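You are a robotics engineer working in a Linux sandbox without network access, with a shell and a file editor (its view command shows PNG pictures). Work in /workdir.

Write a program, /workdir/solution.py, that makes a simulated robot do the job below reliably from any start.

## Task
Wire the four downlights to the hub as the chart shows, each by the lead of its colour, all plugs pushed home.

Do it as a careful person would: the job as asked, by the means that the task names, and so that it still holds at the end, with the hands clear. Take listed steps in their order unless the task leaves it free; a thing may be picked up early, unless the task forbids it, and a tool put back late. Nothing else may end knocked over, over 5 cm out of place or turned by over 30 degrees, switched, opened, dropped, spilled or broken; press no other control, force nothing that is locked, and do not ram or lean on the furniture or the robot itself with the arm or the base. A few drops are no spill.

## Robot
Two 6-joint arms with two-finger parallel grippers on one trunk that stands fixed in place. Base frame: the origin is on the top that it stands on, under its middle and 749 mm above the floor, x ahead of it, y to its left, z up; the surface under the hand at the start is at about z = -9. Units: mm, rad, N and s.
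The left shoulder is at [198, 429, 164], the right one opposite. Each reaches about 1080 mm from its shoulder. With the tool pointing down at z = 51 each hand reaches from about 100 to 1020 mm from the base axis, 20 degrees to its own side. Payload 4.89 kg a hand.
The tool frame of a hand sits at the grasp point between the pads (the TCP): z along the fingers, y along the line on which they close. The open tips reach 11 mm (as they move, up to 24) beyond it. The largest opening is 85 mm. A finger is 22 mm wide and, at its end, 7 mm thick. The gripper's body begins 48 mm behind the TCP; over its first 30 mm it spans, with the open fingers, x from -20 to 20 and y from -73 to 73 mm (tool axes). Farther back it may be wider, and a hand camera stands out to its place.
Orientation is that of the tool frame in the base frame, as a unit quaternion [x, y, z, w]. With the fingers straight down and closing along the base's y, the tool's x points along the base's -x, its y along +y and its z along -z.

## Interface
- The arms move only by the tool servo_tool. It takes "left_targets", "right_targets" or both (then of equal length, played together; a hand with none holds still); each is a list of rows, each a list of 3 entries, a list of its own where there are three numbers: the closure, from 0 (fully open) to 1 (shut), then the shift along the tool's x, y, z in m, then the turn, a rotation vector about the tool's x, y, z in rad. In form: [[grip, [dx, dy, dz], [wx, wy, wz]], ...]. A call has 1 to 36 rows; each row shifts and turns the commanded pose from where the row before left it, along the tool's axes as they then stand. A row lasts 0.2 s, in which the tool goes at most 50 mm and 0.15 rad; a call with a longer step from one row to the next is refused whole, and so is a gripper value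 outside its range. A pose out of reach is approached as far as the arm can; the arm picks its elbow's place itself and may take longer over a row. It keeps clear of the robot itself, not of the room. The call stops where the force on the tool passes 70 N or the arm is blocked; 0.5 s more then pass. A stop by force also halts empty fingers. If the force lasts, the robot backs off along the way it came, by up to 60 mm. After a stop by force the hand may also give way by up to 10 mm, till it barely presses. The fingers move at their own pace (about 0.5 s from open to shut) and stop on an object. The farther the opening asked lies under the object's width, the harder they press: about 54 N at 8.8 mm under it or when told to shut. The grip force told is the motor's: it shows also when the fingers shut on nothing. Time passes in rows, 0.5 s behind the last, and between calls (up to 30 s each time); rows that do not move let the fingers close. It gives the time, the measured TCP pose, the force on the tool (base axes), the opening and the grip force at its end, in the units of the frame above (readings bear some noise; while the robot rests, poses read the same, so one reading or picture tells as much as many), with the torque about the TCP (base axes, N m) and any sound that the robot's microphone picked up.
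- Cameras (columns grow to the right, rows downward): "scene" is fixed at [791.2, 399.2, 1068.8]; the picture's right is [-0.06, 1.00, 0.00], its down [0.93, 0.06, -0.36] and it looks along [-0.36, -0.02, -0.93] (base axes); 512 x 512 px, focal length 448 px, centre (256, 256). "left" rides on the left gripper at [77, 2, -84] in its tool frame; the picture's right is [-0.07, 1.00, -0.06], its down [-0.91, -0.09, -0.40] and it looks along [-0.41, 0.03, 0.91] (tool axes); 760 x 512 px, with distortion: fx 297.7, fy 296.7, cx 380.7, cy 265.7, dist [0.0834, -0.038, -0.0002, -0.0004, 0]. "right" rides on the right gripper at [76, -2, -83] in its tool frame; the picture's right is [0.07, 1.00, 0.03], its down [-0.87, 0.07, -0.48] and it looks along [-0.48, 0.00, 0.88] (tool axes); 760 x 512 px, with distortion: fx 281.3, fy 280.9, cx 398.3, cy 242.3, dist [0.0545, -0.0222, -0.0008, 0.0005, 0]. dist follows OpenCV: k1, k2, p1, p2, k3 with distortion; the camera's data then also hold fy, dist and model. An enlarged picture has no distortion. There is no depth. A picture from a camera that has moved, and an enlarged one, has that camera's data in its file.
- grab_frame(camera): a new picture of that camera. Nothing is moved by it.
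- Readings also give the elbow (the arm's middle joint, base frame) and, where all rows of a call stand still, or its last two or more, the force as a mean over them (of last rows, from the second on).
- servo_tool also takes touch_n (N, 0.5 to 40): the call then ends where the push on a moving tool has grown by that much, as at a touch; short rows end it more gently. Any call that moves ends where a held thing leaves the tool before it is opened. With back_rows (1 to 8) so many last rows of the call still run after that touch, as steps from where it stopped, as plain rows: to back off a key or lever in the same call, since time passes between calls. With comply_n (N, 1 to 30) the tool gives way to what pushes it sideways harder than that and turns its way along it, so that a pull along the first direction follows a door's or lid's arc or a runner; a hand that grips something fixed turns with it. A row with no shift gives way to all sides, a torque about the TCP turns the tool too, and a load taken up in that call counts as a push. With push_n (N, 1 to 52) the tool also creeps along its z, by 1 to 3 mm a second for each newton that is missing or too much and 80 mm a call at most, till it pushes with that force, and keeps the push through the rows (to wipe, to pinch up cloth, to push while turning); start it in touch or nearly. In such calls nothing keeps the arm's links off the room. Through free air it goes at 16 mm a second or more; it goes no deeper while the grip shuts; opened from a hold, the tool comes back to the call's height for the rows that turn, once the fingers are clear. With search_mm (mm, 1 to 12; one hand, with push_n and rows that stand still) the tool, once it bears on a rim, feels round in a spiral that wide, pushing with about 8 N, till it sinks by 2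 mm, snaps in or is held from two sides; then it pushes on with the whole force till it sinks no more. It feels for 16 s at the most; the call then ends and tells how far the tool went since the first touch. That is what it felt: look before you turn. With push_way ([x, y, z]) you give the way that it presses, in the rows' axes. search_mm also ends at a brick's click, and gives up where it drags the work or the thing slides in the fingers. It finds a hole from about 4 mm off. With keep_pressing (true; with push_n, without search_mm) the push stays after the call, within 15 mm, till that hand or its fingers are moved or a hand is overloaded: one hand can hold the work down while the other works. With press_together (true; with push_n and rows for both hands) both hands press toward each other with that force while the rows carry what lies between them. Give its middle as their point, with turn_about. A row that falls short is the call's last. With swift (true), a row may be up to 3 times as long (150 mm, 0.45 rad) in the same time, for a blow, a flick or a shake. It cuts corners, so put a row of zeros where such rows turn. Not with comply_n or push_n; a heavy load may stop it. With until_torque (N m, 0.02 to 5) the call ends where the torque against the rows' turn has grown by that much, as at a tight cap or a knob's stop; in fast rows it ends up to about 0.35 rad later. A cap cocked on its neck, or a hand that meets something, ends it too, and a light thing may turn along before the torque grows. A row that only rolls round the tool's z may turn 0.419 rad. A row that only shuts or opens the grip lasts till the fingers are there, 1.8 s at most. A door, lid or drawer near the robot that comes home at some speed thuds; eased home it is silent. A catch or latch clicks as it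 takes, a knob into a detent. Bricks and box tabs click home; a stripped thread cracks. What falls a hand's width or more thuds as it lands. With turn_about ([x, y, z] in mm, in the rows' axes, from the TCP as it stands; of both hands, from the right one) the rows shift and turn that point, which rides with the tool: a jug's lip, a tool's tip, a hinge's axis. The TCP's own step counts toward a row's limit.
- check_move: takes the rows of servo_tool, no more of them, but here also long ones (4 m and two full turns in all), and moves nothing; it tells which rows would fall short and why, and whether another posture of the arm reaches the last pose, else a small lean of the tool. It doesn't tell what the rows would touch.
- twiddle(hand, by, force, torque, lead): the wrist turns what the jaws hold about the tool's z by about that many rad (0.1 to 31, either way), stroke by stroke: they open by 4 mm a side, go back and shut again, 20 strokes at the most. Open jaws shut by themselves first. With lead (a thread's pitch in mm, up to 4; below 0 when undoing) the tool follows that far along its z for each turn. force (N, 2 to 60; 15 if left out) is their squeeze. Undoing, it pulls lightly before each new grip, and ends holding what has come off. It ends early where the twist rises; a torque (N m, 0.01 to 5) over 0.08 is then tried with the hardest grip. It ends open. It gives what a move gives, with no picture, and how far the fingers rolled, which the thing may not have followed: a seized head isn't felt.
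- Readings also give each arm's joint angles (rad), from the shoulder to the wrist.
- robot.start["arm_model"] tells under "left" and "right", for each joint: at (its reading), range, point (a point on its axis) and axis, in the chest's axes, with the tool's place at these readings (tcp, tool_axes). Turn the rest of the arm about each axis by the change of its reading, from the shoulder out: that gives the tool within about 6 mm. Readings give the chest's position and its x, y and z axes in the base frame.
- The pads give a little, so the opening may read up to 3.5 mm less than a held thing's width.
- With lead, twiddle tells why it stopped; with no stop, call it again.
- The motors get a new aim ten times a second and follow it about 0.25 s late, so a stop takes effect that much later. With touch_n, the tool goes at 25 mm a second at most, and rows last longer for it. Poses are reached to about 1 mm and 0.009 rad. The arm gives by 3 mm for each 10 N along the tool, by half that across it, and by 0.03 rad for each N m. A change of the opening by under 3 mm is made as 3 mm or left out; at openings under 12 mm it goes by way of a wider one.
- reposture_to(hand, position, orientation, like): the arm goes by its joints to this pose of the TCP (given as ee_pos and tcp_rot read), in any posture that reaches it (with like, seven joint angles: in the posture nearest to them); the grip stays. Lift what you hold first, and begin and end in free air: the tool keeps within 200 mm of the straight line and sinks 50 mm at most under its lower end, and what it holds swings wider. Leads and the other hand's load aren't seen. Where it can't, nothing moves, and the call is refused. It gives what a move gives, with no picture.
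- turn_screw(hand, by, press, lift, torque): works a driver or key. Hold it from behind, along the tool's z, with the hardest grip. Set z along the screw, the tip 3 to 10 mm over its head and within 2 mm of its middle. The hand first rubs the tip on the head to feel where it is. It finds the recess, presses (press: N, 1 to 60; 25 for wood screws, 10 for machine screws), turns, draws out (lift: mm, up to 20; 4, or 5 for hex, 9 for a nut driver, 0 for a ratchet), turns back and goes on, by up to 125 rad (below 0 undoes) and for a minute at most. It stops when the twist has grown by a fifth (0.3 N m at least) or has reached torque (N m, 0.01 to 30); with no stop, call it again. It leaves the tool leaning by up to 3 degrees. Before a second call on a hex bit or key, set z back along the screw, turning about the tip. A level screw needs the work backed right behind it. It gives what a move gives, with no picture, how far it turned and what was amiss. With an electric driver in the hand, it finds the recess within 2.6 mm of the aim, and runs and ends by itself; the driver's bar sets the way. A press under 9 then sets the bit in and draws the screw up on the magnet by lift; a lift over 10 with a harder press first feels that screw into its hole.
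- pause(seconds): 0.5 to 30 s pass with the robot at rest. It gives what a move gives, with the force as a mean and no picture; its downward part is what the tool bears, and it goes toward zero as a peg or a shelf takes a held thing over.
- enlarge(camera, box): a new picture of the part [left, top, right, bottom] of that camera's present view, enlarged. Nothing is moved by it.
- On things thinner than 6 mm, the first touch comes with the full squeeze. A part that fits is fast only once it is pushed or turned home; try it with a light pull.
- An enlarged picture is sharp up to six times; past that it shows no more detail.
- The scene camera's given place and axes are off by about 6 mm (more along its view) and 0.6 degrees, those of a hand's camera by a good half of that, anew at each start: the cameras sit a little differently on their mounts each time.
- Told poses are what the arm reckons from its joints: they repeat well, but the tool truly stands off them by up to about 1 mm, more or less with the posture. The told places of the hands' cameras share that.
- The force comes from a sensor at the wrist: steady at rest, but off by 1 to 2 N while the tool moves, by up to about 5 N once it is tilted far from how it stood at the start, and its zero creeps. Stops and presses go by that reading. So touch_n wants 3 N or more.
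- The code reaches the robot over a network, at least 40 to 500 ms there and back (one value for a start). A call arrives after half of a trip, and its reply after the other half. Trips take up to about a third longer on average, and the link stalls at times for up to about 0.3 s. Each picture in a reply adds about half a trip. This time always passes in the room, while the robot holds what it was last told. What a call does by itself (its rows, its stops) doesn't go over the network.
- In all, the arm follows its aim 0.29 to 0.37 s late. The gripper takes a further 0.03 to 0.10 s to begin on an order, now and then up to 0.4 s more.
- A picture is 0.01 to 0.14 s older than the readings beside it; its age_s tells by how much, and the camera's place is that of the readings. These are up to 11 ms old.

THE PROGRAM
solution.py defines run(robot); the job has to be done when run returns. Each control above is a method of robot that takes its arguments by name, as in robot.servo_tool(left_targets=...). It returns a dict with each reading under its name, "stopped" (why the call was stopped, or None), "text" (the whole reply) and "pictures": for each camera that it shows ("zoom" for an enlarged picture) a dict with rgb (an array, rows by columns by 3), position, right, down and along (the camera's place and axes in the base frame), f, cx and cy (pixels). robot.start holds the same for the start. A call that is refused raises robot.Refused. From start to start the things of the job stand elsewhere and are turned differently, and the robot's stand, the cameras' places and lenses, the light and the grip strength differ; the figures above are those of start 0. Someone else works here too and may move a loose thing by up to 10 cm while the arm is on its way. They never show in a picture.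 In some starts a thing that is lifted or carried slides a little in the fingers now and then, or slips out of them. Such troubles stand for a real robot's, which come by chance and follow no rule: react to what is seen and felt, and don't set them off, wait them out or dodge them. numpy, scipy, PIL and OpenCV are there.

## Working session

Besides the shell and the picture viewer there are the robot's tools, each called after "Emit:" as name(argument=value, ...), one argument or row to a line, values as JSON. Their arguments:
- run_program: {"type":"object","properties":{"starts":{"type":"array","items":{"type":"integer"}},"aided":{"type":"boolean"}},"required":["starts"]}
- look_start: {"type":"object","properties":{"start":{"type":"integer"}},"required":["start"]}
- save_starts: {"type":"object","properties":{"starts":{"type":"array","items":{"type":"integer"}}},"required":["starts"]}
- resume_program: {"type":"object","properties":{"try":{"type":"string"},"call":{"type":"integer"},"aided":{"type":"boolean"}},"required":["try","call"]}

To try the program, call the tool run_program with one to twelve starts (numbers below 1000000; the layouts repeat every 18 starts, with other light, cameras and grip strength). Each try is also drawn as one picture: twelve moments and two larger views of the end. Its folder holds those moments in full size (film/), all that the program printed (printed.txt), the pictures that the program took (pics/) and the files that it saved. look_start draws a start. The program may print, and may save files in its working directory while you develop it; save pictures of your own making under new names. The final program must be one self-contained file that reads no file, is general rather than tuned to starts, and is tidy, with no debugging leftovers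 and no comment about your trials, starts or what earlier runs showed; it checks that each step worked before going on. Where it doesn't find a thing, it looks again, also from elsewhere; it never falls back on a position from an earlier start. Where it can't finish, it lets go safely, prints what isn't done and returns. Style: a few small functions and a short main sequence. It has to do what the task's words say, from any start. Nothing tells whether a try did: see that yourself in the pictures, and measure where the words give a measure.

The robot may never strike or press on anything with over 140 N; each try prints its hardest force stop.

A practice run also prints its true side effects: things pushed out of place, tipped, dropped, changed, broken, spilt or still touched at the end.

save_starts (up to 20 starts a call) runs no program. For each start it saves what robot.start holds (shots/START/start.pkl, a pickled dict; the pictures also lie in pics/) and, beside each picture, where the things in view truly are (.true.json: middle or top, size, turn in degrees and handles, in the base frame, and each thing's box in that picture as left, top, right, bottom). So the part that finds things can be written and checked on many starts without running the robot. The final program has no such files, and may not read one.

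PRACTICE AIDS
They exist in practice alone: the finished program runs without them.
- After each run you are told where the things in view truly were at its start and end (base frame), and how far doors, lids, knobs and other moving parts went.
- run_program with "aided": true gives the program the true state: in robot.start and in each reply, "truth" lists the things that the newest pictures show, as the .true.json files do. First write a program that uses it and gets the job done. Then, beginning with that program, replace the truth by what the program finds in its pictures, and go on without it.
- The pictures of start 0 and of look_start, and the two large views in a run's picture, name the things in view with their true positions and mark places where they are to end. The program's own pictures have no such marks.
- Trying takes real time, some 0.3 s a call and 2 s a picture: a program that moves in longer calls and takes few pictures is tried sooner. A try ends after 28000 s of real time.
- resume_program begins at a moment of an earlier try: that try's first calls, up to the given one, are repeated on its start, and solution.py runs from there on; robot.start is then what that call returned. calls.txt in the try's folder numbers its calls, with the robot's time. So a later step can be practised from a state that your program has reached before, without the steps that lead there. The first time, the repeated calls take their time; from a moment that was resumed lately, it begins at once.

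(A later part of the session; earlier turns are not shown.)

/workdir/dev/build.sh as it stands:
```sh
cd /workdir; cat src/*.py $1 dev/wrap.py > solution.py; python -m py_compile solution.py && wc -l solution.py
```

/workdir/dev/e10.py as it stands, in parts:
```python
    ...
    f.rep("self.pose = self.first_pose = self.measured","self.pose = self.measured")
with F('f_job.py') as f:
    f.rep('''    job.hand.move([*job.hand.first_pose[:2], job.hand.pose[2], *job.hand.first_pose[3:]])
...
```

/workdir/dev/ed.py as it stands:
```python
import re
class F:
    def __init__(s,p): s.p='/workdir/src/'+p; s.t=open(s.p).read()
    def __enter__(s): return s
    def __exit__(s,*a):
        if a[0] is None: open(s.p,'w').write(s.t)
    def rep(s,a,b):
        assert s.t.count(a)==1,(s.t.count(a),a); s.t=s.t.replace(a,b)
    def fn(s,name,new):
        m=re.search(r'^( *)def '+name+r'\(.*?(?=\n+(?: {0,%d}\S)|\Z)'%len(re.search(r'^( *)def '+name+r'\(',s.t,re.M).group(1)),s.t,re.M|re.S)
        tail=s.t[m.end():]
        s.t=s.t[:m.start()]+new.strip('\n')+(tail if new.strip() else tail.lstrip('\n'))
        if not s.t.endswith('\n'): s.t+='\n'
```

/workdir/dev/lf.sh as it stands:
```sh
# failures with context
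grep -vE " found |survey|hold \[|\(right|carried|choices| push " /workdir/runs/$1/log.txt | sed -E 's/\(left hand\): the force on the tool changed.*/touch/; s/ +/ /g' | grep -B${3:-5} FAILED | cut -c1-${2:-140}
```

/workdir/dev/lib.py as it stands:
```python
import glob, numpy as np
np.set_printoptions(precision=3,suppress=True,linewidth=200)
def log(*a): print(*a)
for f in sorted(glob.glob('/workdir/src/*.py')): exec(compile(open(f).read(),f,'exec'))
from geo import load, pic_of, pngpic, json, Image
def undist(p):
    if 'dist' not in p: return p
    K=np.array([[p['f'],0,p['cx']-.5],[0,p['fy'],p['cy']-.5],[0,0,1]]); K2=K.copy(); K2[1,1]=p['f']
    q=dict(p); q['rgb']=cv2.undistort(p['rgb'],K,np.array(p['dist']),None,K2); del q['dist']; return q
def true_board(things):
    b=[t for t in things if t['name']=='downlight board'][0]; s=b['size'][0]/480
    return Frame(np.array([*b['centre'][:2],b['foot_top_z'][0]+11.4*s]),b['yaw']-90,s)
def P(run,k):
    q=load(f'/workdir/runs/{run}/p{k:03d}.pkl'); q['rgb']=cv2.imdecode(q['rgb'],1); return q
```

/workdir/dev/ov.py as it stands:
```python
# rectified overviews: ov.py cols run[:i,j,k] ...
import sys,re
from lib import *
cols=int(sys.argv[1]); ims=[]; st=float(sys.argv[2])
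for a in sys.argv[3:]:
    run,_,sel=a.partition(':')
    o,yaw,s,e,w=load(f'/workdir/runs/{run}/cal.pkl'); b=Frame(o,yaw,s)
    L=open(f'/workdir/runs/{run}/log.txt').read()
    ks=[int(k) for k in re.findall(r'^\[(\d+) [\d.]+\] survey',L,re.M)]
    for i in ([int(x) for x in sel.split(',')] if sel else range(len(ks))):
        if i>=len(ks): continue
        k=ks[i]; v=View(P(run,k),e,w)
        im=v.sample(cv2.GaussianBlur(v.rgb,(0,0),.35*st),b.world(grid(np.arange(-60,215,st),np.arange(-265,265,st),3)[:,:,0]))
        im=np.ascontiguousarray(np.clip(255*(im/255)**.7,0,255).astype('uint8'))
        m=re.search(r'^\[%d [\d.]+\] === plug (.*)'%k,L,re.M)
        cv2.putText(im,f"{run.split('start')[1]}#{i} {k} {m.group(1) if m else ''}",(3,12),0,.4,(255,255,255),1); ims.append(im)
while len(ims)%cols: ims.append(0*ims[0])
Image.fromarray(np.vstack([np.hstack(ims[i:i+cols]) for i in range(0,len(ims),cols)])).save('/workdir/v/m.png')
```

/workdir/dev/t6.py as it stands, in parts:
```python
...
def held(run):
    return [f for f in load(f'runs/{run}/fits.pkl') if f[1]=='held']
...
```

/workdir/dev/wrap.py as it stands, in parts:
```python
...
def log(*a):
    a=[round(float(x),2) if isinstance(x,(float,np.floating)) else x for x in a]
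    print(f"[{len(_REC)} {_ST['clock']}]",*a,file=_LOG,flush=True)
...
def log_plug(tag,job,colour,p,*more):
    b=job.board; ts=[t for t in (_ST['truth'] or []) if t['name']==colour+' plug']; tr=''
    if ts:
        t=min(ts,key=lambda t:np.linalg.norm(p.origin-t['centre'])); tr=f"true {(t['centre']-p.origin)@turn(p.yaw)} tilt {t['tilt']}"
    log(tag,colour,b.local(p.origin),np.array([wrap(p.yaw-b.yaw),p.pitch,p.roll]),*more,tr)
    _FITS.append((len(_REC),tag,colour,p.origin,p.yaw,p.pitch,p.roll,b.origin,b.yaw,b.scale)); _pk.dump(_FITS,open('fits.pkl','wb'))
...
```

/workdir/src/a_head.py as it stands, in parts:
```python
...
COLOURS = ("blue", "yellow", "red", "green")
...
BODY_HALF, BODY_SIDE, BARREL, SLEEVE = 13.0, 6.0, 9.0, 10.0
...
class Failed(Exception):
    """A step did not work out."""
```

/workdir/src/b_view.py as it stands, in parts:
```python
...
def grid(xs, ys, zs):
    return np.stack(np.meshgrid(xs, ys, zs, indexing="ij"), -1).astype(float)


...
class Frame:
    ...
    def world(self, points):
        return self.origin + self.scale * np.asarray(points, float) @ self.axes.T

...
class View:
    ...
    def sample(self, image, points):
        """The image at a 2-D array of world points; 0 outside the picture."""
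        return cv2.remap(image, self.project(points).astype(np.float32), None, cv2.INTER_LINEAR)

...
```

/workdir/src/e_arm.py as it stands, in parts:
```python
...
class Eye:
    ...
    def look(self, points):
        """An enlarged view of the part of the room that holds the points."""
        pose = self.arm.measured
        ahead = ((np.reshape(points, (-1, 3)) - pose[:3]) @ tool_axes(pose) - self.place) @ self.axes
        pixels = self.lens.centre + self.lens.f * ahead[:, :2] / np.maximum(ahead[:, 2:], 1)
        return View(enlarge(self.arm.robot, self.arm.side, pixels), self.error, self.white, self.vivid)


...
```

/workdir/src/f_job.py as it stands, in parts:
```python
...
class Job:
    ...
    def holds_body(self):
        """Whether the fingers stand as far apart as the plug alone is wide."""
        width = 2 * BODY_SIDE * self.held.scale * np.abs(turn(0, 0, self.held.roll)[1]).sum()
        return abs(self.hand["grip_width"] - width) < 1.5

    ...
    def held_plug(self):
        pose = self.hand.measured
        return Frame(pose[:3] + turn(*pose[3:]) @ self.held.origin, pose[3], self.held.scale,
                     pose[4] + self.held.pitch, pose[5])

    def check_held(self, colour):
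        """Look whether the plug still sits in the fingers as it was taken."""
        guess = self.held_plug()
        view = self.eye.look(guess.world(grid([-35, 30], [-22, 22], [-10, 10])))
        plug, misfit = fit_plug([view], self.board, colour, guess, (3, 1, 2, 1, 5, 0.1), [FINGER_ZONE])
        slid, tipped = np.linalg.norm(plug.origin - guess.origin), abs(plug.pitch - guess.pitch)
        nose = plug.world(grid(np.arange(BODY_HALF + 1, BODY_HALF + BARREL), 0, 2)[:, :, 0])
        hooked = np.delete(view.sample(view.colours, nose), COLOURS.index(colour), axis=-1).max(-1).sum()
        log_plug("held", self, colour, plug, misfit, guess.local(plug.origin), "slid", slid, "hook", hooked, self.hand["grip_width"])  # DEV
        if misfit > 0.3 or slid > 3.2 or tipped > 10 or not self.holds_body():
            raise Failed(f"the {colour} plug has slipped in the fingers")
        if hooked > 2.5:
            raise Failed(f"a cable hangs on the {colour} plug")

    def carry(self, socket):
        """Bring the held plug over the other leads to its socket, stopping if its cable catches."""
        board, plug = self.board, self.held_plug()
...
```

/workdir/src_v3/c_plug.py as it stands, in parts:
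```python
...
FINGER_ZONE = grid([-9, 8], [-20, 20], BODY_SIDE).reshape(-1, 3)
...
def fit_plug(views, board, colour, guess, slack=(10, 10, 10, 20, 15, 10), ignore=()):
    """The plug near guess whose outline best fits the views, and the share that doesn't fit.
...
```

```bash
cd /workdir && export PYTHONPATH=dev:$PYTHONPATH; cp -r src src_v4; cat > dev/sum.py <<'E'
# per-run summary: order, carry force, verify offsets, leans
import sys,re,glob
import numpy as np
def arr(s): return np.array(s.split(),float)
for run in sorted(glob.glob('/workdir/runs/'+sys.argv[1]+'_*')):
    L=open(run+'/log.txt').read(); out=[]
    for l in L.split('\n'):
        if m:=re.search(r'=== plug (.)',l): out.append(m.group(1))
        elif m:=re.search(r'carried \[(.*?)\]',l):
            f=np.linalg.norm(arr(m.group(1))); out[-1]+=f'({f:.0f}N)' if f>3 else ''
        elif 'FAILED' in l: out and out.__setitem__(-1,out[-1]+'!')
        elif 'haul' in l: out[-1]+='h'
        elif 'pop' in l: out[-1]+='POP'
    v=[float(x) for x in re.findall(r'verify . \[ *([-0-9.]+)',L)]
    lean=max([int(x) for x in re.findall(r'up to (\d+) N',L)]+[0])
    more=max([arr(x)[0] for x in re.findall(r'\[([^\]\[]*)\] more',L)]+[0])
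    creep=max([np.abs(arr(x)).max() for x in re.findall(r'survey \[.*?\] \[(.*?)\]',L)]+[0])
    print(run.split('start')[1],' '.join(out),'| verify',min(v) if v else None,'lean',lean,'push',round(more),'creep',creep)
E
python dev/sum.py 018; sed -i 's/if i>=len(ks): continue/if i>=len(ks): continue/' dev/ov.py; python dev/ov.py 4 1.3 $(for s in 0 1 4 6 7 10 12 16 17 8 13 2; do echo 018_start$s:-1; done)
```

```text
0 2 4 3 1 B A C D | verify -0.91 lean 0 push 28 creep 0.67
1 2 4 1 3! B A 3! 3! C D 3 | verify -1.08 lean 0 push 25 creep 0.6
10 2 4 3 B A C 1! 1 D | verify -0.17 lean 24 push 26 creep 0.55
12 2 4 1 3 B A C D | verify -0.64 lean 0 push 28 creep 0.71
13 2 1 3 B A C 4! 4 D | verify -0.54 lean 0 push 42 creep 0.63
16 2 4 1 3! B 3 A C D | verify -0.98 lean 0 push 53 creep 4.06
17 2 1 B 4 C D 3 A | verify -0.8 lean 0 push 22 creep 1.13
2 2 1 4 3 B A C D | verify -0.72 lean 0 push 36 creep 0.51
4 2 1 4 3 B A C! D C | verify -0.42 lean 0 push 29 creep 0.6
6 2 4 3 B A C 1 D | verify -0.48 lean 0 push 39 creep 3.18
7 2 4 1 3! B 3 C D Ah A! A | verify -0.98 lean 0 push 26 creep 1.31
8 4 1 B 3 A 2 C! D C! C | verify -1.14 lean 0 push 21 creep 0.61
```

View /workdir/v/m.png

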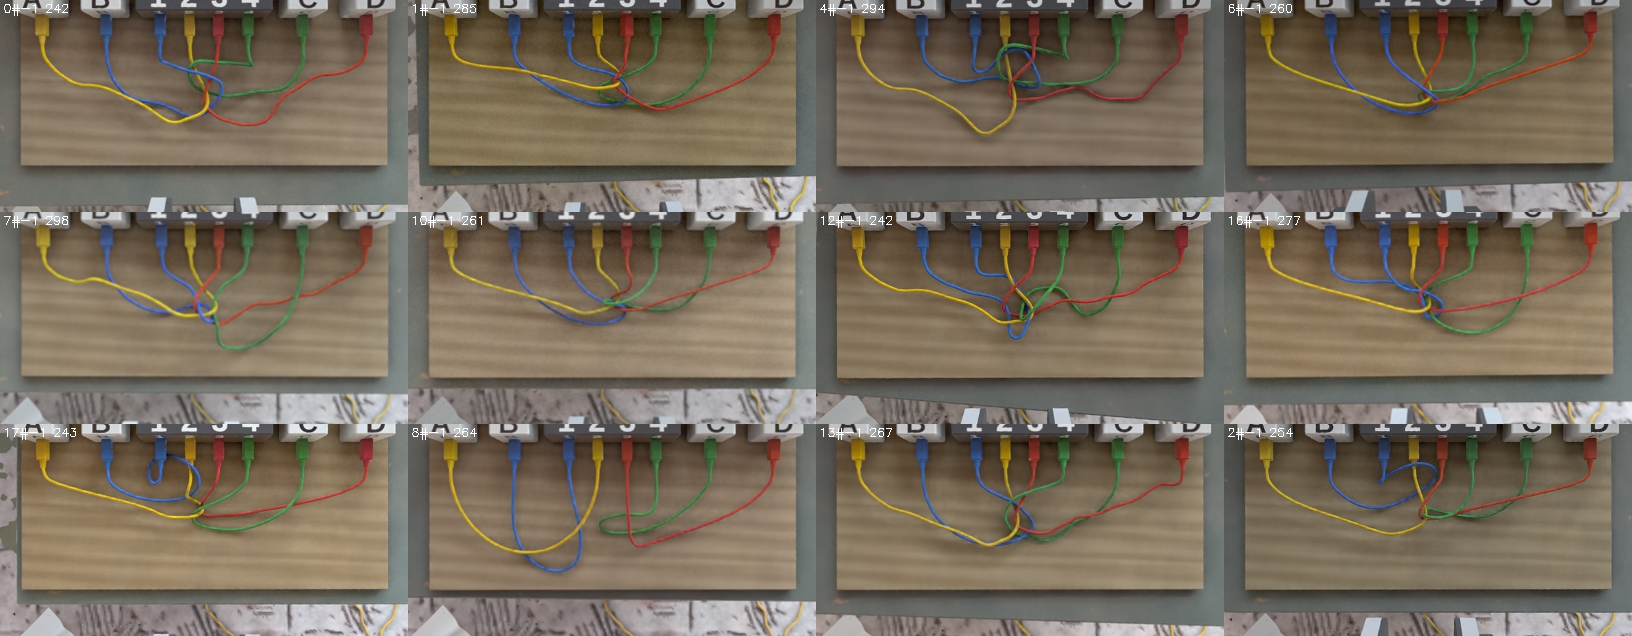

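```bash
cd /workdir && export PYTHONPATH=dev:$PYTHONPATH; sh dev/lf.sh 018_start1 150 4 | sed 's/true .*//'; for s in 4 7; do echo "--- $s"; grep -vE " found |survey|choices|carried|right hand" runs/018_start$s/log.txt | sed -E 's/ +/ /g' | grep -B34 "didn't go" | tac | sed '/=== plug/q' | tac | cut -c1-170; done
```

```text
[114 223.0] down 0.13 [-0.46 -0.21 0.13 -0.14 -0.14 -0.22] [ 0.4 -0.3 0.1] 25.5
[115 224.2] gripped 14.3 [ 2.46 0. -17.61] -0.46 [0.3 0.5 0.6]
[117 239.3] held red [ 6.8 18.33 60.22] [-179.57 0.74 -0.17] 0.01 [ 2.97 -0.34 -0.13] slid 3.39 hook 0.0 14.0 
[119 244.4] > stopped in row 1 touch
[121 247.1] FAILED the red plug has slipped in the fingers
--
[183 354.8] grasp [-2. 3.05 14.89] [ 0. 24.07 0. ] 22.59 0.03 True
[185 360.7] down 0.29 [-0.63 0.19 0.14 0.31 -0.24 -0.08] [-0.5 -1. -1.1] 22.8
[186 361.9] gripped 15.7 [ 1.99 -0. -17.46] 0.24 [-0.4 -1.3 -0.7]
[188 365.6] > stopped in row 1 touch
[190 368.4] FAILED the red plug has to be taken anew
--
[196 375.6] inspect red [18.93 11.21 6.9 ] [176.37 29.06 2.37] 0.03 
[196 375.6] grasp [-2. 0.92 22.12] [ 0. 29.06 0. ] 18.59 1.6 True
[198 381.6] > stopped in row 2 touch
[198 381.6] down 8.3 [-3.14 -2.14 7.39 -0.22 -0.05 -0.42] [-0.9 0.8 0.4] 18.9
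[199 382.6] FAILED something is in the way of the red lead
--- 4
[189 358.0] === plug C green
[193 363.9] inspect green [ 17.27 177.34 7.88] [ 70.09 3.08 -19.69] 0.0 true [ 0.05 -0.32 0.37] tilt 87
[193 363.9] grasp [-7. -7.13 16.96] [0. 3.08 0. ] 16.82 2.05 True
[195 369.3] down 0.33 [-0.98 -0.69 0.33 0.31 0. 0.09] [ 0.1 0.2 -0.1] 16.5
[196 370.5] gripped 12.0 [ 7. -0. -18.32] -0.0 [ 0.2 0.1 -0.3]
[198 377.4] held green [ 12.05 121.24 61.88] [179.91 0.69 0.06] 0.01 [-1.53 0.07 1.94] slid 2.44 hook 0.0 12.0 true [1.74 0.26 3.19] tilt 93
[202 387.4] hold [-15.33 2.46 47. ]
[204 389.4] push 7.9 [ 8.27 0.02 -0.1 ] [ 2. 0.1 -0.6] 
[205 390.5] push 5.4 [ 8.19 -0.05 0.1 ] [10.64 0.66 -2.3 ] 
[206 391.5] push 2.9 [ 8.05 -0.04 0.4 ] [19.65 1.4 -2. ] 
[210 395.8] push 7.9 [8.41 0. 0.4 ] [ 2.97 -0.13 0.8 ] 
[211 396.9] push 5.4 [8.41 0. 0.7 ] [10.17 0.14 -2.2 ] 
[212 397.9] push 2.9 [ 8.32 -0.2 0.9 ] [19.13 1.1 -1.6 ] 
[216 402.2] push 7.9 [ 8.38 -0.28 0.2 ] [ 3.2 0.06 -1. ] 
[217 403.2] push 5.4 [ 8.39 -0.14 0.4 ] [13.06 -1.62 -0.2 ] 
[218 404.2] push 2.9 [ 8.18 -0.19 0.6 ] [20.05 0.3 -1.9 ] 
[226 418.4] FAILED the plug didn't go into socket C
--- 7
[236 442.0] === plug A yellow
[240 448.0] inspect yellow [ 91.94 -55.65 16.32] [-33.26 37.45 -6.14] 0.0 true [ 0.43 1.02 -1.45] tilt 49
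[240 448.0] grasp [ 0.35 -5.82 16.19] [337.2 37.45 0. ] 25.74 2.12 True
[242 454.0] down -0.08 [-0.21 -0.1 0.04 0.06 -0.28 0.06] [-0.1 -0.1 1.3] 26.1
[243 455.2] gripped 13.3 [ -0.82 -0. -18.12] 0.28 [ 0.2 -0.3 2.5]
[245 467.0] held yellow [ 9.66 -199.4 60.42] [179.7 3.14 -0.19] 0.04 [ 0.49 -0.04 -0.03] slid 0.51 hook 0.0 12.9 true [-1.14 -0.75 -1.05] tilt 84
[249 475.7] hold [-7.85 5.44 47. ]
[251 477.6] push 8.3 [8.68 0.16 0.11] [ 1.34 -0.07 -0.2 ] 
[252 478.6] push 5.8 [7.83 0.01 1.21] [6.01 0.35 1.1 ] 
[253 479.5] push 3.3 [7.19 0.09 2.11] [13.36 0.35 2.4 ] 
[254 480.5] push 0.8 [3.66 0.37 3.01] [10.46 2.41 5.5 ] 
[255 481.4] push -1.7 [3.51 0.37 3.11] [15.77 2.48 2.6 ] 
[256 482.3] push -4.2 [3.37 0.51 3.21] [21.85 0.64 -1.2 ] 
[257 483.3] push -6.7 [1.39 0.08 3.21] [24.61 1.13 0.5 ] 
[258 484.3] push -9.2 [0.83 0.37 3.01] [29.2 -1.34 -2.2 ] 
[259 485.2] push -11.7 [-0.73 0.51 3.01] [30.62 -0.78 -0.1 ] 
[260 486.2] push -14.2 [-2.85 0.37 3.01] [33.8 -0.14 -0.5 ] 
[261 487.1] push -16.7 [-4.55 0.51 3.11] [36.27 0.07 -0.8 ] 
[267 496.5] > stopped in row 1 (left hand): the force on the tool changed by as much as was asked; the commanded pose now li
[269 499.2] FAILED the plug didn't go into socket A
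```

```bash
cd /workdir && export PYTHONPATH=dev:$PYTHONPATH; cat > dev/e11.py <<'E'
from ed import F
with F('f_job.py') as f:
    f.fn('check_held','''    def check_held(self, colour):
        """Look whether the plug still sits in the fingers so that it can be pushed home."""
        guess = self.held_plug()
        view = self.eye.look(guess.world(grid([-35, 30], [-22, 22], [-10, 10])))
        plug, misfit = fit_plug([view], self.board, colour, guess, (3, 1, 2, 1, 5, 0.1), [FINGER_ZONE])
        slid, tipped = (plug.origin - guess.origin) @ guess.axes, abs(plug.pitch - guess.pitch)
        self.held.origin[0] += slid[0]
        nose = plug.world(grid(np.arange(BODY_HALF + 1, BODY_HALF + BARREL), 0, 2)[:, :, 0])
        hooked = np.delete(view.sample(view.colours, nose), COLOURS.index(colour), axis=-1).max(-1).sum()
        log_plug("held", self, colour, plug, misfit, slid, "hook", hooked, self.hand["grip_width"])  # DEV
        askew = misfit > 0.3 or np.linalg.norm(slid[1:]) > 3 or tipped > 10
        if askew or not -2.5 < self.held.origin[0] < 18 or not self.holds_body():
            raise Failed(f"the {colour} plug has slipped in the fingers")
        if hooked > 2.5:
            raise Failed(f"a cable hangs on the {colour} plug")
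''')
E
python dev/e11.py; sh dev/build.sh; python -c "print([(s,s%18) for s in [111,113,117,119,122,123,126,127,133,134,136,142]])"
```

```text
1047 solution.py
[(111, 3), (113, 5), (117, 9), (119, 11), (122, 14), (123, 15), (126, 0), (127, 1), (133, 7), (134, 8), (136, 10), (142, 16)]
```

Emit:
run_program(
  starts=[111,113,117,119,122,123,126,127,133,134,136,142],
  aided=true,
)

```text
start 111: the program ran to its end; ended at 534 s after 256 calls; force stops 0; side effects: none; picture: runs/019_start111/film.png
truly, at the start (base frame, mm): blue lead middle [550.0, 322.0, 14.0]; blue plug middle [693.0, 220.0, 17.0], turned 113.0 degrees; blue plug middle [393.0, 392.0, 17.0], turned 170.0 degrees; yellow lead middle [560.0, 406.0, 14.0]; yellow plug middle [699.0, 296.0, 17.0], turned 99.0 degrees; yellow plug middle [435.0, 541.0, 17.0], turned 164.0 degrees; red lead middle [576.0, 342.0, 14.0]; red plug middle [730.0, 230.0, 17.0], turned 91.0 degrees; red plug middle [433.0, 465.0, 17.0], turned 145.0 degrees; green lead middle [504.0, 328.0, 14.0]; green plug middle [621.0, 185.0, 17.0], turned 176.0 degrees; green plug middle [367.0, 452.0, 17.0], turned 154.0 degrees; wiring chart middle [307.0, 47.0, 130.0], turned 148.0 degrees; downlight board middle [503.0, 286.0, 32.0], turned 139.0 degrees
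truly, at the end (base frame, mm): blue lead middle [574.0, 293.0, 27.0]; blue plug middle [583.0, 182.0, 39.0], turned 138.0 degrees; blue plug middle [529.0, 230.0, 39.0], turned -9.0 degrees; yellow lead middle [614.0, 265.0, 32.0]; yellow plug middle [645.0, 128.0, 39.0], turned -40.0 degrees; yellow plug middle [501.0, 255.0, 39.0], turned -60.0 degrees; red lead middle [459.0, 413.0, 25.0]; red plug middle [473.0, 280.0, 39.0], turned -16.0 degrees; red plug middle [328.0, 407.0, 39.0], turned 47.0 degrees; green lead middle [498.0, 356.0, 26.0]; green plug middle [445.0, 305.0, 39.0], turned -27.0 degrees; green plug middle [391.0, 351.0, 38.0], turned -6.0 degrees; downlight board middle [504.0, 286.0, 32.0], turned 139.0 degrees
All eight plugs are home.

start 113: the program ran to its end; ended at 435 s after 262 calls; force stops 0; side effects: none; picture: runs/019_start113/film.png
truly, at the start (base frame, mm): blue lead middle [534.0, 270.0, 15.0]; blue plug middle [639.0, 147.0, 18.0], turned 117.0 degrees; blue plug middle [434.0, 387.0, 18.0], turned -158.0 degrees; yellow lead middle [563.0, 338.0, 15.0]; yellow plug middle [681.0, 200.0, 18.0], turned 112.0 degrees; yellow plug middle [459.0, 493.0, 18.0], turned 87.0 degrees; red lead middle [560.0, 309.0, 15.0]; red plug middle [642.0, 179.0, 18.0], turned 92.0 degrees; red plug middle [449.0, 451.0, 18.0], turned 133.0 degrees; green lead middle [497.0, 261.0, 15.0]; green plug middle [575.0, 96.0, 18.0], turned 127.0 degrees; green plug middle [366.0, 380.0, 18.0], turned 106.0 degrees; wiring chart middle [298.0, 2.0, 123.0], turned 132.0 degrees; downlight board middle [472.0, 241.0, 32.0], turned 127.0 degrees
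truly, at the end (base frame, mm): blue lead middle [534.0, 237.0, 28.0]; blue plug middle [528.0, 124.0, 39.0], turned -56.0 degrees; blue plug middle [485.0, 181.0, 39.0], turned -60.0 degrees; yellow lead middle [570.0, 202.0, 30.0]; yellow plug middle [578.0, 58.0, 39.0], turned -72.0 degrees; yellow plug middle [463.0, 210.0, 39.0], turned 30.0 degrees; red lead middle [461.0, 335.0, 32.0]; red plug middle [440.0, 240.0, 40.0], turned -18.0 degrees; red plug middle [325.0, 393.0, 40.0], turned -53.0 degrees; green lead middle [477.0, 311.0, 28.0]; green plug middle [417.0, 270.0, 40.0], turned -33.0 degrees; green plug middle [375.0, 326.0, 39.0], turned -53.0 degrees; downlight board middle [472.0, 241.0, 32.0], turned 127.0 degrees; wiring chart middle [298.0, 2.0, 123.0], turned 132.0 degrees
All eight plugs are home.

start 117: the program ran to its end; ended at 495 s after 288 calls; force stops 0; side effects: none; picture: runs/019_start117/film.png
truly, at the start (base frame, mm): blue lead middle [548.0, 366.0, 11.0]; blue plug middle [680.0, 223.0, 13.0], turned -53.0 degrees; blue plug middle [405.0, 496.0, 13.0], turned -34.0 degrees; yellow lead middle [558.0, 434.0, 11.0]; yellow plug middle [665.0, 273.0, 13.0], turned -148.0 degrees; yellow plug middle [429.0, 576.0, 13.0], turned -43.0 degrees; red lead middle [576.0, 430.0, 12.0]; red plug middle [701.0, 297.0, 13.0], turned -11.0 degrees; red plug middle [437.0, 521.0, 13.0], turned 147.0 degrees; green lead middle [479.0, 335.0, 11.0]; green plug middle [607.0, 207.0, 13.0], turned -48.0 degrees; green plug middle [315.0, 437.0, 13.0], turned -30.0 degrees; wiring chart middle [251.0, 64.0, 122.0], turned 149.0 degrees; downlight board middle [472.0, 319.0, 29.0], turned 136.0 degrees
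truly, at the end (base frame, mm): blue lead middle [560.0, 321.0, 23.0]; blue plug middle [551.0, 205.0, 36.0], turned 137.0 degrees; blue plug middle [496.0, 257.0, 36.0], turned 99.0 degrees; yellow lead middle [604.0, 281.0, 29.0]; yellow plug middle [615.0, 142.0, 36.0], turned -159.0 degrees; yellow plug middle [468.0, 285.0, 36.0], turned 101.0 degrees; red lead middle [429.0, 451.0, 29.0]; red plug middle [439.0, 313.0, 36.0], turned -138.0 degrees; red plug middle [292.0, 456.0, 36.0], turned -138.0 degrees; green lead middle [460.0, 402.0, 23.0]; green plug middle [410.0, 341.0, 36.0], turned -29.0 degrees; green plug middle [355.0, 394.0, 36.0], turned 132.0 degrees; downlight board middle [472.0, 318.0, 29.0], turned 136.0 degrees
Trying again: the green plug has to be taken anew
All eight plugs are home.

start 119: the program ran to its end; ended at 506 s after 266 calls; force stops 0; side effects: none; picture: runs/019_start119/film.png
truly, at the start (base frame, mm): blue lead middle [532.0, 394.0, 11.0]; blue plug middle [661.0, 269.0, 14.0], turned 126.0 degrees; blue plug middle [415.0, 529.0, 14.0], turned 78.0 degrees; yellow lead middle [550.0, 469.0, 13.0]; yellow plug middle [675.0, 355.0, 14.0], turned 150.0 degrees; yellow plug middle [439.0, 601.0, 14.0], turned 48.0 degrees; red lead middle [558.0, 443.0, 12.0]; red plug middle [671.0, 322.0, 16.0], turned 127.0 degrees; red plug middle [432.0, 560.0, 14.0], turned 175.0 degrees; green lead middle [489.0, 390.0, 11.0]; green plug middle [623.0, 280.0, 14.0], turned 171.0 degrees; green plug middle [362.0, 514.0, 14.0], turned 159.0 degrees; wiring chart middle [350.0, 57.0, 121.0], turned 137.0 degrees; downlight board middle [484.0, 368.0, 27.0], turned 136.0 degrees
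truly, at the end (base frame, mm): blue lead middle [534.0, 356.0, 26.0]; blue plug middle [554.0, 268.0, 34.0], turned -45.0 degrees; blue plug middle [507.0, 314.0, 34.0], turned -62.0 degrees; yellow lead middle [583.0, 352.0, 24.0]; yellow plug middle [611.0, 214.0, 34.0], turned -45.0 degrees; yellow plug middle [481.0, 339.0, 33.0], turned 40.0 degrees; red lead middle [460.0, 458.0, 24.0]; red plug middle [455.0, 364.0, 34.0], turned -1.0 degrees; red plug middle [325.0, 489.0, 34.0], turned 153.0 degrees; green lead middle [472.0, 409.0, 26.0]; green plug middle [381.0, 434.0, 34.0], turned -44.0 degrees; downlight board middle [484.0, 369.0, 27.0], turned 136.0 degrees
Trying again: the blue plug has slipped in the fingers
All eight plugs are home.

start 122: the program ran to its end; ended at 476 s after 268 calls; force stops 0; side effects: none; picture: runs/019_start122/film.png
truly, at the start (base frame, mm): blue lead middle [648.0, 322.0, 13.0]; blue plug middle [721.0, 170.0, 13.0], turned 75.0 degrees; blue plug middle [498.0, 398.0, 13.0], turned 80.0 degrees; yellow lead middle [616.0, 374.0, 13.0]; yellow plug middle [752.0, 245.0, 13.0], turned 63.0 degrees; yellow plug middle [499.0, 511.0, 14.0], turned 103.0 degrees; red lead middle [622.0, 338.0, 10.0]; red plug middle [749.0, 195.0, 13.0], turned -43.0 degrees; red plug middle [486.0, 457.0, 13.0], turned 25.0 degrees; green lead middle [531.0, 279.0, 10.0]; green plug middle [625.0, 152.0, 13.0], turned 13.0 degrees; green plug middle [408.0, 396.0, 13.0], turned -7.0 degrees; wiring chart middle [285.0, 51.0, 116.0], turned 138.0 degrees; downlight board middle [523.0, 262.0, 29.0], turned 134.0 degrees
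truly, at the end (base frame, mm): blue lead middle [606.0, 263.0, 23.0]; blue plug middle [599.0, 145.0, 36.0], turned 171.0 degrees; blue plug middle [546.0, 200.0, 36.0], turned 133.0 degrees; yellow lead middle [621.0, 227.0, 32.0]; yellow plug middle [661.0, 80.0, 36.0], turned -45.0 degrees; yellow plug middle [518.0, 229.0, 36.0], turned -23.0 degrees; red lead middle [494.0, 358.0, 29.0]; red plug middle [490.0, 258.0, 36.0], turned -50.0 degrees; red plug middle [347.0, 407.0, 36.0], turned -46.0 degrees; green lead middle [524.0, 336.0, 24.0]; green plug middle [462.0, 288.0, 37.0], turned 6.0 degrees; green plug middle [409.0, 343.0, 36.0], turned 49.0 degrees; downlight board middle [524.0, 262.0, 29.0], turned 134.0 degrees
Trying again: the green plug has to be taken anew
All eight plugs are home.

start 123: the program ran to its end; ended at 491 s after 279 calls; force stops 0; side effects: none; picture: runs/019_start123/film.png
truly, at the start (base frame, mm): blue lead middle [526.0, 279.0, 7.0]; blue plug middle [641.0, 138.0, 10.0], turned 74.0 degrees; blue plug middle [407.0, 427.0, 10.0], turned -91.0 degrees; yellow lead middle [551.0, 348.0, 7.0]; yellow plug middle [680.0, 207.0, 10.0], turned -24.0 degrees; yellow plug middle [433.0, 499.0, 10.0], turned -60.0 degrees; red lead middle [544.0, 312.0, 8.0]; red plug middle [667.0, 164.0, 10.0], turned -50.0 degrees; red plug middle [421.0, 460.0, 10.0], turned -50.0 degrees; green lead middle [450.0, 264.0, 7.0]; green plug middle [593.0, 138.0, 10.0], turned 0.0 degrees; green plug middle [322.0, 407.0, 10.0], turned -31.0 degrees; wiring chart middle [243.0, -10.0, 115.0], turned 127.0 degrees; downlight board middle [453.0, 250.0, 25.0], turned 130.0 degrees
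truly, at the end (base frame, mm): blue lead middle [545.0, 239.0, 20.0]; blue plug middle [516.0, 134.0, 32.0], turned -143.0 degrees; blue plug middle [470.0, 189.0, 32.0], turned -86.0 degrees; yellow lead middle [561.0, 215.0, 27.0]; yellow plug middle [570.0, 69.0, 32.0], turned 133.0 degrees; yellow plug middle [445.0, 219.0, 32.0], turned 99.0 degrees; red lead middle [437.0, 341.0, 28.0]; red plug middle [422.0, 247.0, 32.0], turned 130.0 degrees; red plug middle [297.0, 397.0, 32.0], turned 129.0 degrees; green lead middle [450.0, 325.0, 21.0]; green plug middle [397.0, 277.0, 32.0], turned -36.0 degrees; green plug middle [351.0, 333.0, 32.0], turned 48.0 degrees; downlight board middle [453.0, 250.0, 25.0], turned 130.0 degrees
Trying again: the blue plug has to be taken anew
All eight plugs are home.

start 126: the program ran to its end; ended at 449 s after 251 calls; force stops 0; side effects: none; picture: runs/019_start126/film.png
truly, at the start (base frame, mm): blue lead middle [519.0, 339.0, 5.0]; blue plug middle [656.0, 216.0, 9.0], turned 9.0 degrees; blue plug middle [362.0, 432.0, 9.0], turned 165.0 degrees; yellow lead middle [544.0, 409.0, 5.0]; yellow plug middle [681.0, 290.0, 9.0], turned -48.0 degrees; yellow plug middle [418.0, 544.0, 9.0], turned -105.0 degrees; red lead middle [571.0, 414.0, 5.0]; red plug middle [652.0, 266.0, 10.0], turned 95.0 degrees; red plug middle [428.0, 461.0, 9.0], turned 174.0 degrees; green lead middle [472.0, 343.0, 5.0]; green plug middle [604.0, 217.0, 9.0], turned 161.0 degrees; green plug middle [341.0, 471.0, 9.0], turned -6.0 degrees; wiring chart middle [325.0, 11.0, 122.0], turned 138.0 degrees; downlight board middle [463.0, 307.0, 22.0], turned 136.0 degrees
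truly, at the end (base frame, mm): blue lead middle [541.0, 310.0, 20.0]; blue plug middle [535.0, 204.0, 29.0], turned -44.0 degrees; blue plug middle [486.0, 252.0, 30.0], turned -74.0 degrees; yellow lead middle [568.0, 288.0, 23.0]; yellow plug middle [592.0, 149.0, 29.0], turned -48.0 degrees; yellow plug middle [460.0, 277.0, 28.0], turned 40.0 degrees; red lead middle [442.0, 399.0, 21.0]; red plug middle [301.0, 430.0, 29.0], turned 143.0 degrees; green lead middle [455.0, 368.0, 18.0]; green plug middle [408.0, 327.0, 30.0], turned -23.0 degrees; green plug middle [359.0, 374.0, 29.0], turned -43.0 degrees; downlight board middle [464.0, 307.0, 22.0], turned 136.0 degrees; wiring chart middle [325.0, 11.0, 122.0], turned 138.0 degrees
All eight plugs are home.

start 127: the program ran to its end; ended at 1083 s after 601 calls; force stops 0; side effects: none; picture: runs/019_start127/film.png
truly, at the start (base frame, mm): blue lead middle [552.0, 335.0, 8.0]; blue plug middle [674.0, 191.0, 11.0], turned -40.0 degrees; blue plug middle [410.0, 445.0, 11.0], turned 29.0 degrees; yellow lead middle [542.0, 362.0, 11.0]; yellow plug middle [688.0, 284.0, 11.0], turned 32.0 degrees; yellow plug middle [456.0, 523.0, 11.0], turned 81.0 degrees; red lead middle [560.0, 350.0, 8.0]; red plug middle [704.0, 249.0, 11.0], turned 44.0 degrees; red plug middle [430.0, 486.0, 11.0], turned -38.0 degrees; green lead middle [482.0, 349.0, 8.0]; green plug middle [565.0, 195.0, 11.0], turned -99.0 degrees; green plug middle [315.0, 414.0, 11.0], turned 14.0 degrees; wiring chart middle [272.0, 10.0, 120.0], turned 130.0 degrees; downlight board middle [467.0, 290.0, 26.0], turned 134.0 degrees
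truly, at the end (base frame, mm): blue lead middle [534.0, 288.0, 25.0]; blue plug middle [539.0, 171.0, 34.0], turned 136.0 degrees; blue plug middle [487.0, 225.0, 34.0], turned 106.0 degrees; yellow lead middle [555.0, 252.0, 31.0]; yellow plug middle [601.0, 106.0, 34.0], turned 157.0 degrees; yellow plug middle [459.0, 254.0, 33.0], turned 111.0 degrees; red lead middle [433.0, 383.0, 29.0]; red plug middle [431.0, 283.0, 35.0], turned -31.0 degrees; red plug middle [288.0, 431.0, 34.0], turned -46.0 degrees; green lead middle [463.0, 373.0, 21.0]; green plug middle [403.0, 312.0, 34.0], turned -31.0 degrees; green plug middle [350.0, 367.0, 33.0], turned 134.0 degrees; downlight board middle [464.0, 287.0, 26.0], turned 134.0 degrees
Trying again: the yellow plug has to be taken anew
Trying again: the plug didn't go into socket D
Trying again: the plug didn't go into socket A
Trying again: the plug didn't go into socket D
Trying again: the plug didn't go into socket D
Trying again: the plug didn't go into socket D
Trying again: the plug didn't go into socket D
Trying again: the plug didn't go into socket D
Trying again: the plug didn't go into socket D
All eight plugs are home.

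start 133: the program ran to its end; ended at 475 s after 282 calls; force stops 0; side effects: none; picture: runs/019_start133/film.png
truly, at the start (base frame, mm): blue lead middle [538.0, 279.0, 6.0]; blue plug middle [676.0, 159.0, 9.0], turned 139.0 degrees; blue plug middle [413.0, 406.0, 9.0], turned -164.0 degrees; yellow lead middle [553.0, 367.0, 6.0]; yellow plug middle [671.0, 253.0, 9.0], turned 129.0 degrees; yellow plug middle [433.0, 486.0, 9.0], turned 125.0 degrees; red lead middle [541.0, 308.0, 6.0]; red plug middle [684.0, 195.0, 9.0], turned 148.0 degrees; red plug middle [419.0, 442.0, 9.0], turned 147.0 degrees; green lead middle [477.0, 289.0, 6.0]; green plug middle [557.0, 140.0, 9.0], turned 49.0 degrees; green plug middle [327.0, 390.0, 9.0], turned 137.0 degrees; downlight board middle [469.0, 259.0, 23.0], turned 135.0 degrees; wiring chart middle [242.0, 53.0, 123.0], turned 126.0 degrees
truly, at the end (base frame, mm): blue lead middle [536.0, 258.0, 18.0]; blue plug middle [540.0, 153.0, 30.0], turned -44.0 degrees; blue plug middle [491.0, 202.0, 31.0], turned -63.0 degrees; yellow lead middle [569.0, 236.0, 20.0]; yellow plug middle [597.0, 96.0, 30.0], turned -67.0 degrees; yellow plug middle [465.0, 228.0, 30.0], turned 55.0 degrees; red lead middle [446.0, 357.0, 17.0]; red plug middle [438.0, 254.0, 30.0], turned 150.0 degrees; red plug middle [305.0, 387.0, 30.0], turned 134.0 degrees; green lead middle [472.0, 337.0, 17.0]; green plug middle [412.0, 280.0, 30.0], turned 63.0 degrees; green plug middle [363.0, 329.0, 30.0], turned -30.0 degrees; downlight board middle [469.0, 259.0, 23.0], turned 135.0 degrees
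Trying again: the green plug has to be taken anew
Trying again: the green plug has to be taken anew
All eight plugs are home.

start 134: the program ran to its end; ended at 522 s after 278 calls; force stops 0; side effects: none; picture: runs/019_start134/film.png
truly, at the start (base frame, mm): blue lead middle [536.0, 408.0, 16.0]; blue plug middle [680.0, 282.0, 18.0], turned -46.0 degrees; blue plug middle [368.0, 489.0, 18.0], turned -153.0 degrees; yellow lead middle [561.0, 477.0, 16.0]; yellow plug middle [709.0, 358.0, 18.0], turned 13.0 degrees; yellow plug middle [427.0, 613.0, 18.0], turned -36.0 degrees; red lead middle [531.0, 434.0, 18.0]; red plug middle [687.0, 336.0, 18.0], turned 107.0 degrees; red plug middle [421.0, 585.0, 18.0], turned -145.0 degrees; green lead middle [493.0, 413.0, 15.0]; green plug middle [600.0, 306.0, 18.0], turned 83.0 degrees; green plug middle [376.0, 552.0, 18.0], turned -100.0 degrees; downlight board middle [476.0, 377.0, 33.0], turned 136.0 degrees; mixer drum middle [812.0, -335.0, -124.0], turned to -0.0 degrees (shut 0.0, open 360.0); wiring chart middle [227.0, 114.0, 132.0], turned 160.0 degrees
truly, at the end (base frame, mm): blue lead middle [589.0, 368.0, 28.0]; blue plug middle [549.0, 266.0, 40.0], turned -143.0 degrees; blue plug middle [497.0, 316.0, 40.0], turned -33.0 degrees; yellow lead middle [604.0, 343.0, 31.0]; yellow plug middle [610.0, 208.0, 40.0], turned -128.0 degrees; yellow plug middle [469.0, 342.0, 40.0], turned 70.0 degrees; red lead middle [442.0, 488.0, 30.0]; red plug middle [441.0, 369.0, 40.0], turned -18.0 degrees; red plug middle [301.0, 503.0, 39.0], turned 46.0 degrees; green lead middle [469.0, 466.0, 29.0]; green plug middle [414.0, 395.0, 40.0], turned -48.0 degrees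; green plug middle [362.0, 444.0, 40.0], turned 136.0 degrees; downlight board middle [473.0, 374.0, 33.0], turned 136.0 degrees
truly, parts that move: mixer drum turns from 0 (shut) to 360 (open) degrees: -0 at the start, -0 to -0 on the way, -0 at the end
All eight plugs are home.

start 136: the program ran to its end; ended at 571 s after 323 calls; force stops 0; side effects: none; picture: runs/019_start136/film.png
truly, at the start (base frame, mm): blue lead middle [618.0, 361.0, 19.0]; blue plug middle [766.0, 238.0, 19.0], turned 72.0 degrees; blue plug middle [505.0, 512.0, 19.0], turned -159.0 degrees; yellow lead middle [644.0, 447.0, 19.0]; yellow plug middle [779.0, 326.0, 19.0], turned 29.0 degrees; yellow plug middle [546.0, 609.0, 19.0], turned -88.0 degrees; red lead middle [670.0, 391.0, 16.0]; red plug middle [801.0, 258.0, 19.0], turned -7.0 degrees; red plug middle [535.0, 516.0, 19.0], turned -18.0 degrees; green lead middle [583.0, 403.0, 16.0]; green plug middle [670.0, 253.0, 19.0], turned -118.0 degrees; green plug middle [460.0, 543.0, 19.0], turned -78.0 degrees; wiring chart middle [296.0, 141.0, 126.0], turned 123.0 degrees; downlight board middle [568.0, 351.0, 34.0], turned 131.0 degrees
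truly, at the end (base frame, mm): blue lead middle [638.0, 348.0, 33.0]; blue plug middle [630.0, 231.0, 41.0], turned -131.0 degrees; blue plug middle [579.0, 285.0, 41.0], turned 116.0 degrees; yellow lead middle [654.0, 314.0, 42.0]; yellow plug middle [689.0, 166.0, 41.0], turned -48.0 degrees; yellow plug middle [553.0, 314.0, 41.0], turned 96.0 degrees; red lead middle [534.0, 442.0, 41.0]; red plug middle [526.0, 343.0, 42.0], turned -1.0 degrees; red plug middle [390.0, 492.0, 42.0], turned -108.0 degrees; green lead middle [556.0, 428.0, 29.0]; green plug middle [500.0, 373.0, 42.0], turned -26.0 degrees; green plug middle [449.0, 428.0, 41.0], turned 0.0 degrees; downlight board middle [559.0, 347.0, 34.0], turned 133.0 degrees
Trying again: the red plug has to be taken anew
Trying again: the plug didn't go into socket 1
All eight plugs are home.

start 142: the program ran to its end; ended at 479 s after 279 calls; force stops 0; side effects: none; picture: runs/019_start142/film.png
truly, at the start (base frame, mm): blue lead middle [550.0, 348.0, 13.0]; blue plug middle [676.0, 214.0, 16.0], turned -9.0 degrees; blue plug middle [405.0, 456.0, 16.0], turned -136.0 degrees; yellow lead middle [558.0, 425.0, 13.0]; yellow plug middle [696.0, 292.0, 16.0], turned -44.0 degrees; yellow plug middle [431.0, 567.0, 16.0], turned -81.0 degrees; red lead middle [559.0, 380.0, 13.0]; red plug middle [693.0, 242.0, 16.0], turned -49.0 degrees; red plug middle [417.0, 511.0, 16.0], turned -44.0 degrees; green lead middle [533.0, 418.0, 16.0]; green plug middle [575.0, 259.0, 16.0], turned -128.0 degrees; green plug middle [376.0, 481.0, 16.0], turned -177.0 degrees; wiring chart middle [277.0, 49.0, 124.0], turned 123.0 degrees; downlight board middle [471.0, 309.0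, 30.0], turned 135.0 degrees
truly, at the end (base frame, mm): blue lead middle [561.0, 311.0, 24.0]; blue plug middle [545.0, 199.0, 37.0], turned -113.0 degrees; blue plug middle [494.0, 250.0, 38.0], turned -43.0 degrees; yellow lead middle [575.0, 281.0, 29.0]; yellow plug middle [605.0, 138.0, 38.0], turned -44.0 degrees; yellow plug middle [467.0, 277.0, 38.0], turned -59.0 degrees; red lead middle [438.0, 437.0, 27.0]; red plug middle [440.0, 304.0, 37.0], turned 153.0 degrees; red plug middle [301.0, 443.0, 38.0], turned 135.0 degrees; green lead middle [477.0, 388.0, 25.0]; green plug middle [413.0, 331.0, 37.0], turned -139.0 degrees; green plug middle [362.0, 383.0, 37.0], turned 103.0 degrees; downlight board middle [472.0, 309.0, 30.0], turned 135.0 degrees
Trying again: the red plug has to be taken anew
Trying again: the red plug has to be taken anew
All eight plugs are home.
```

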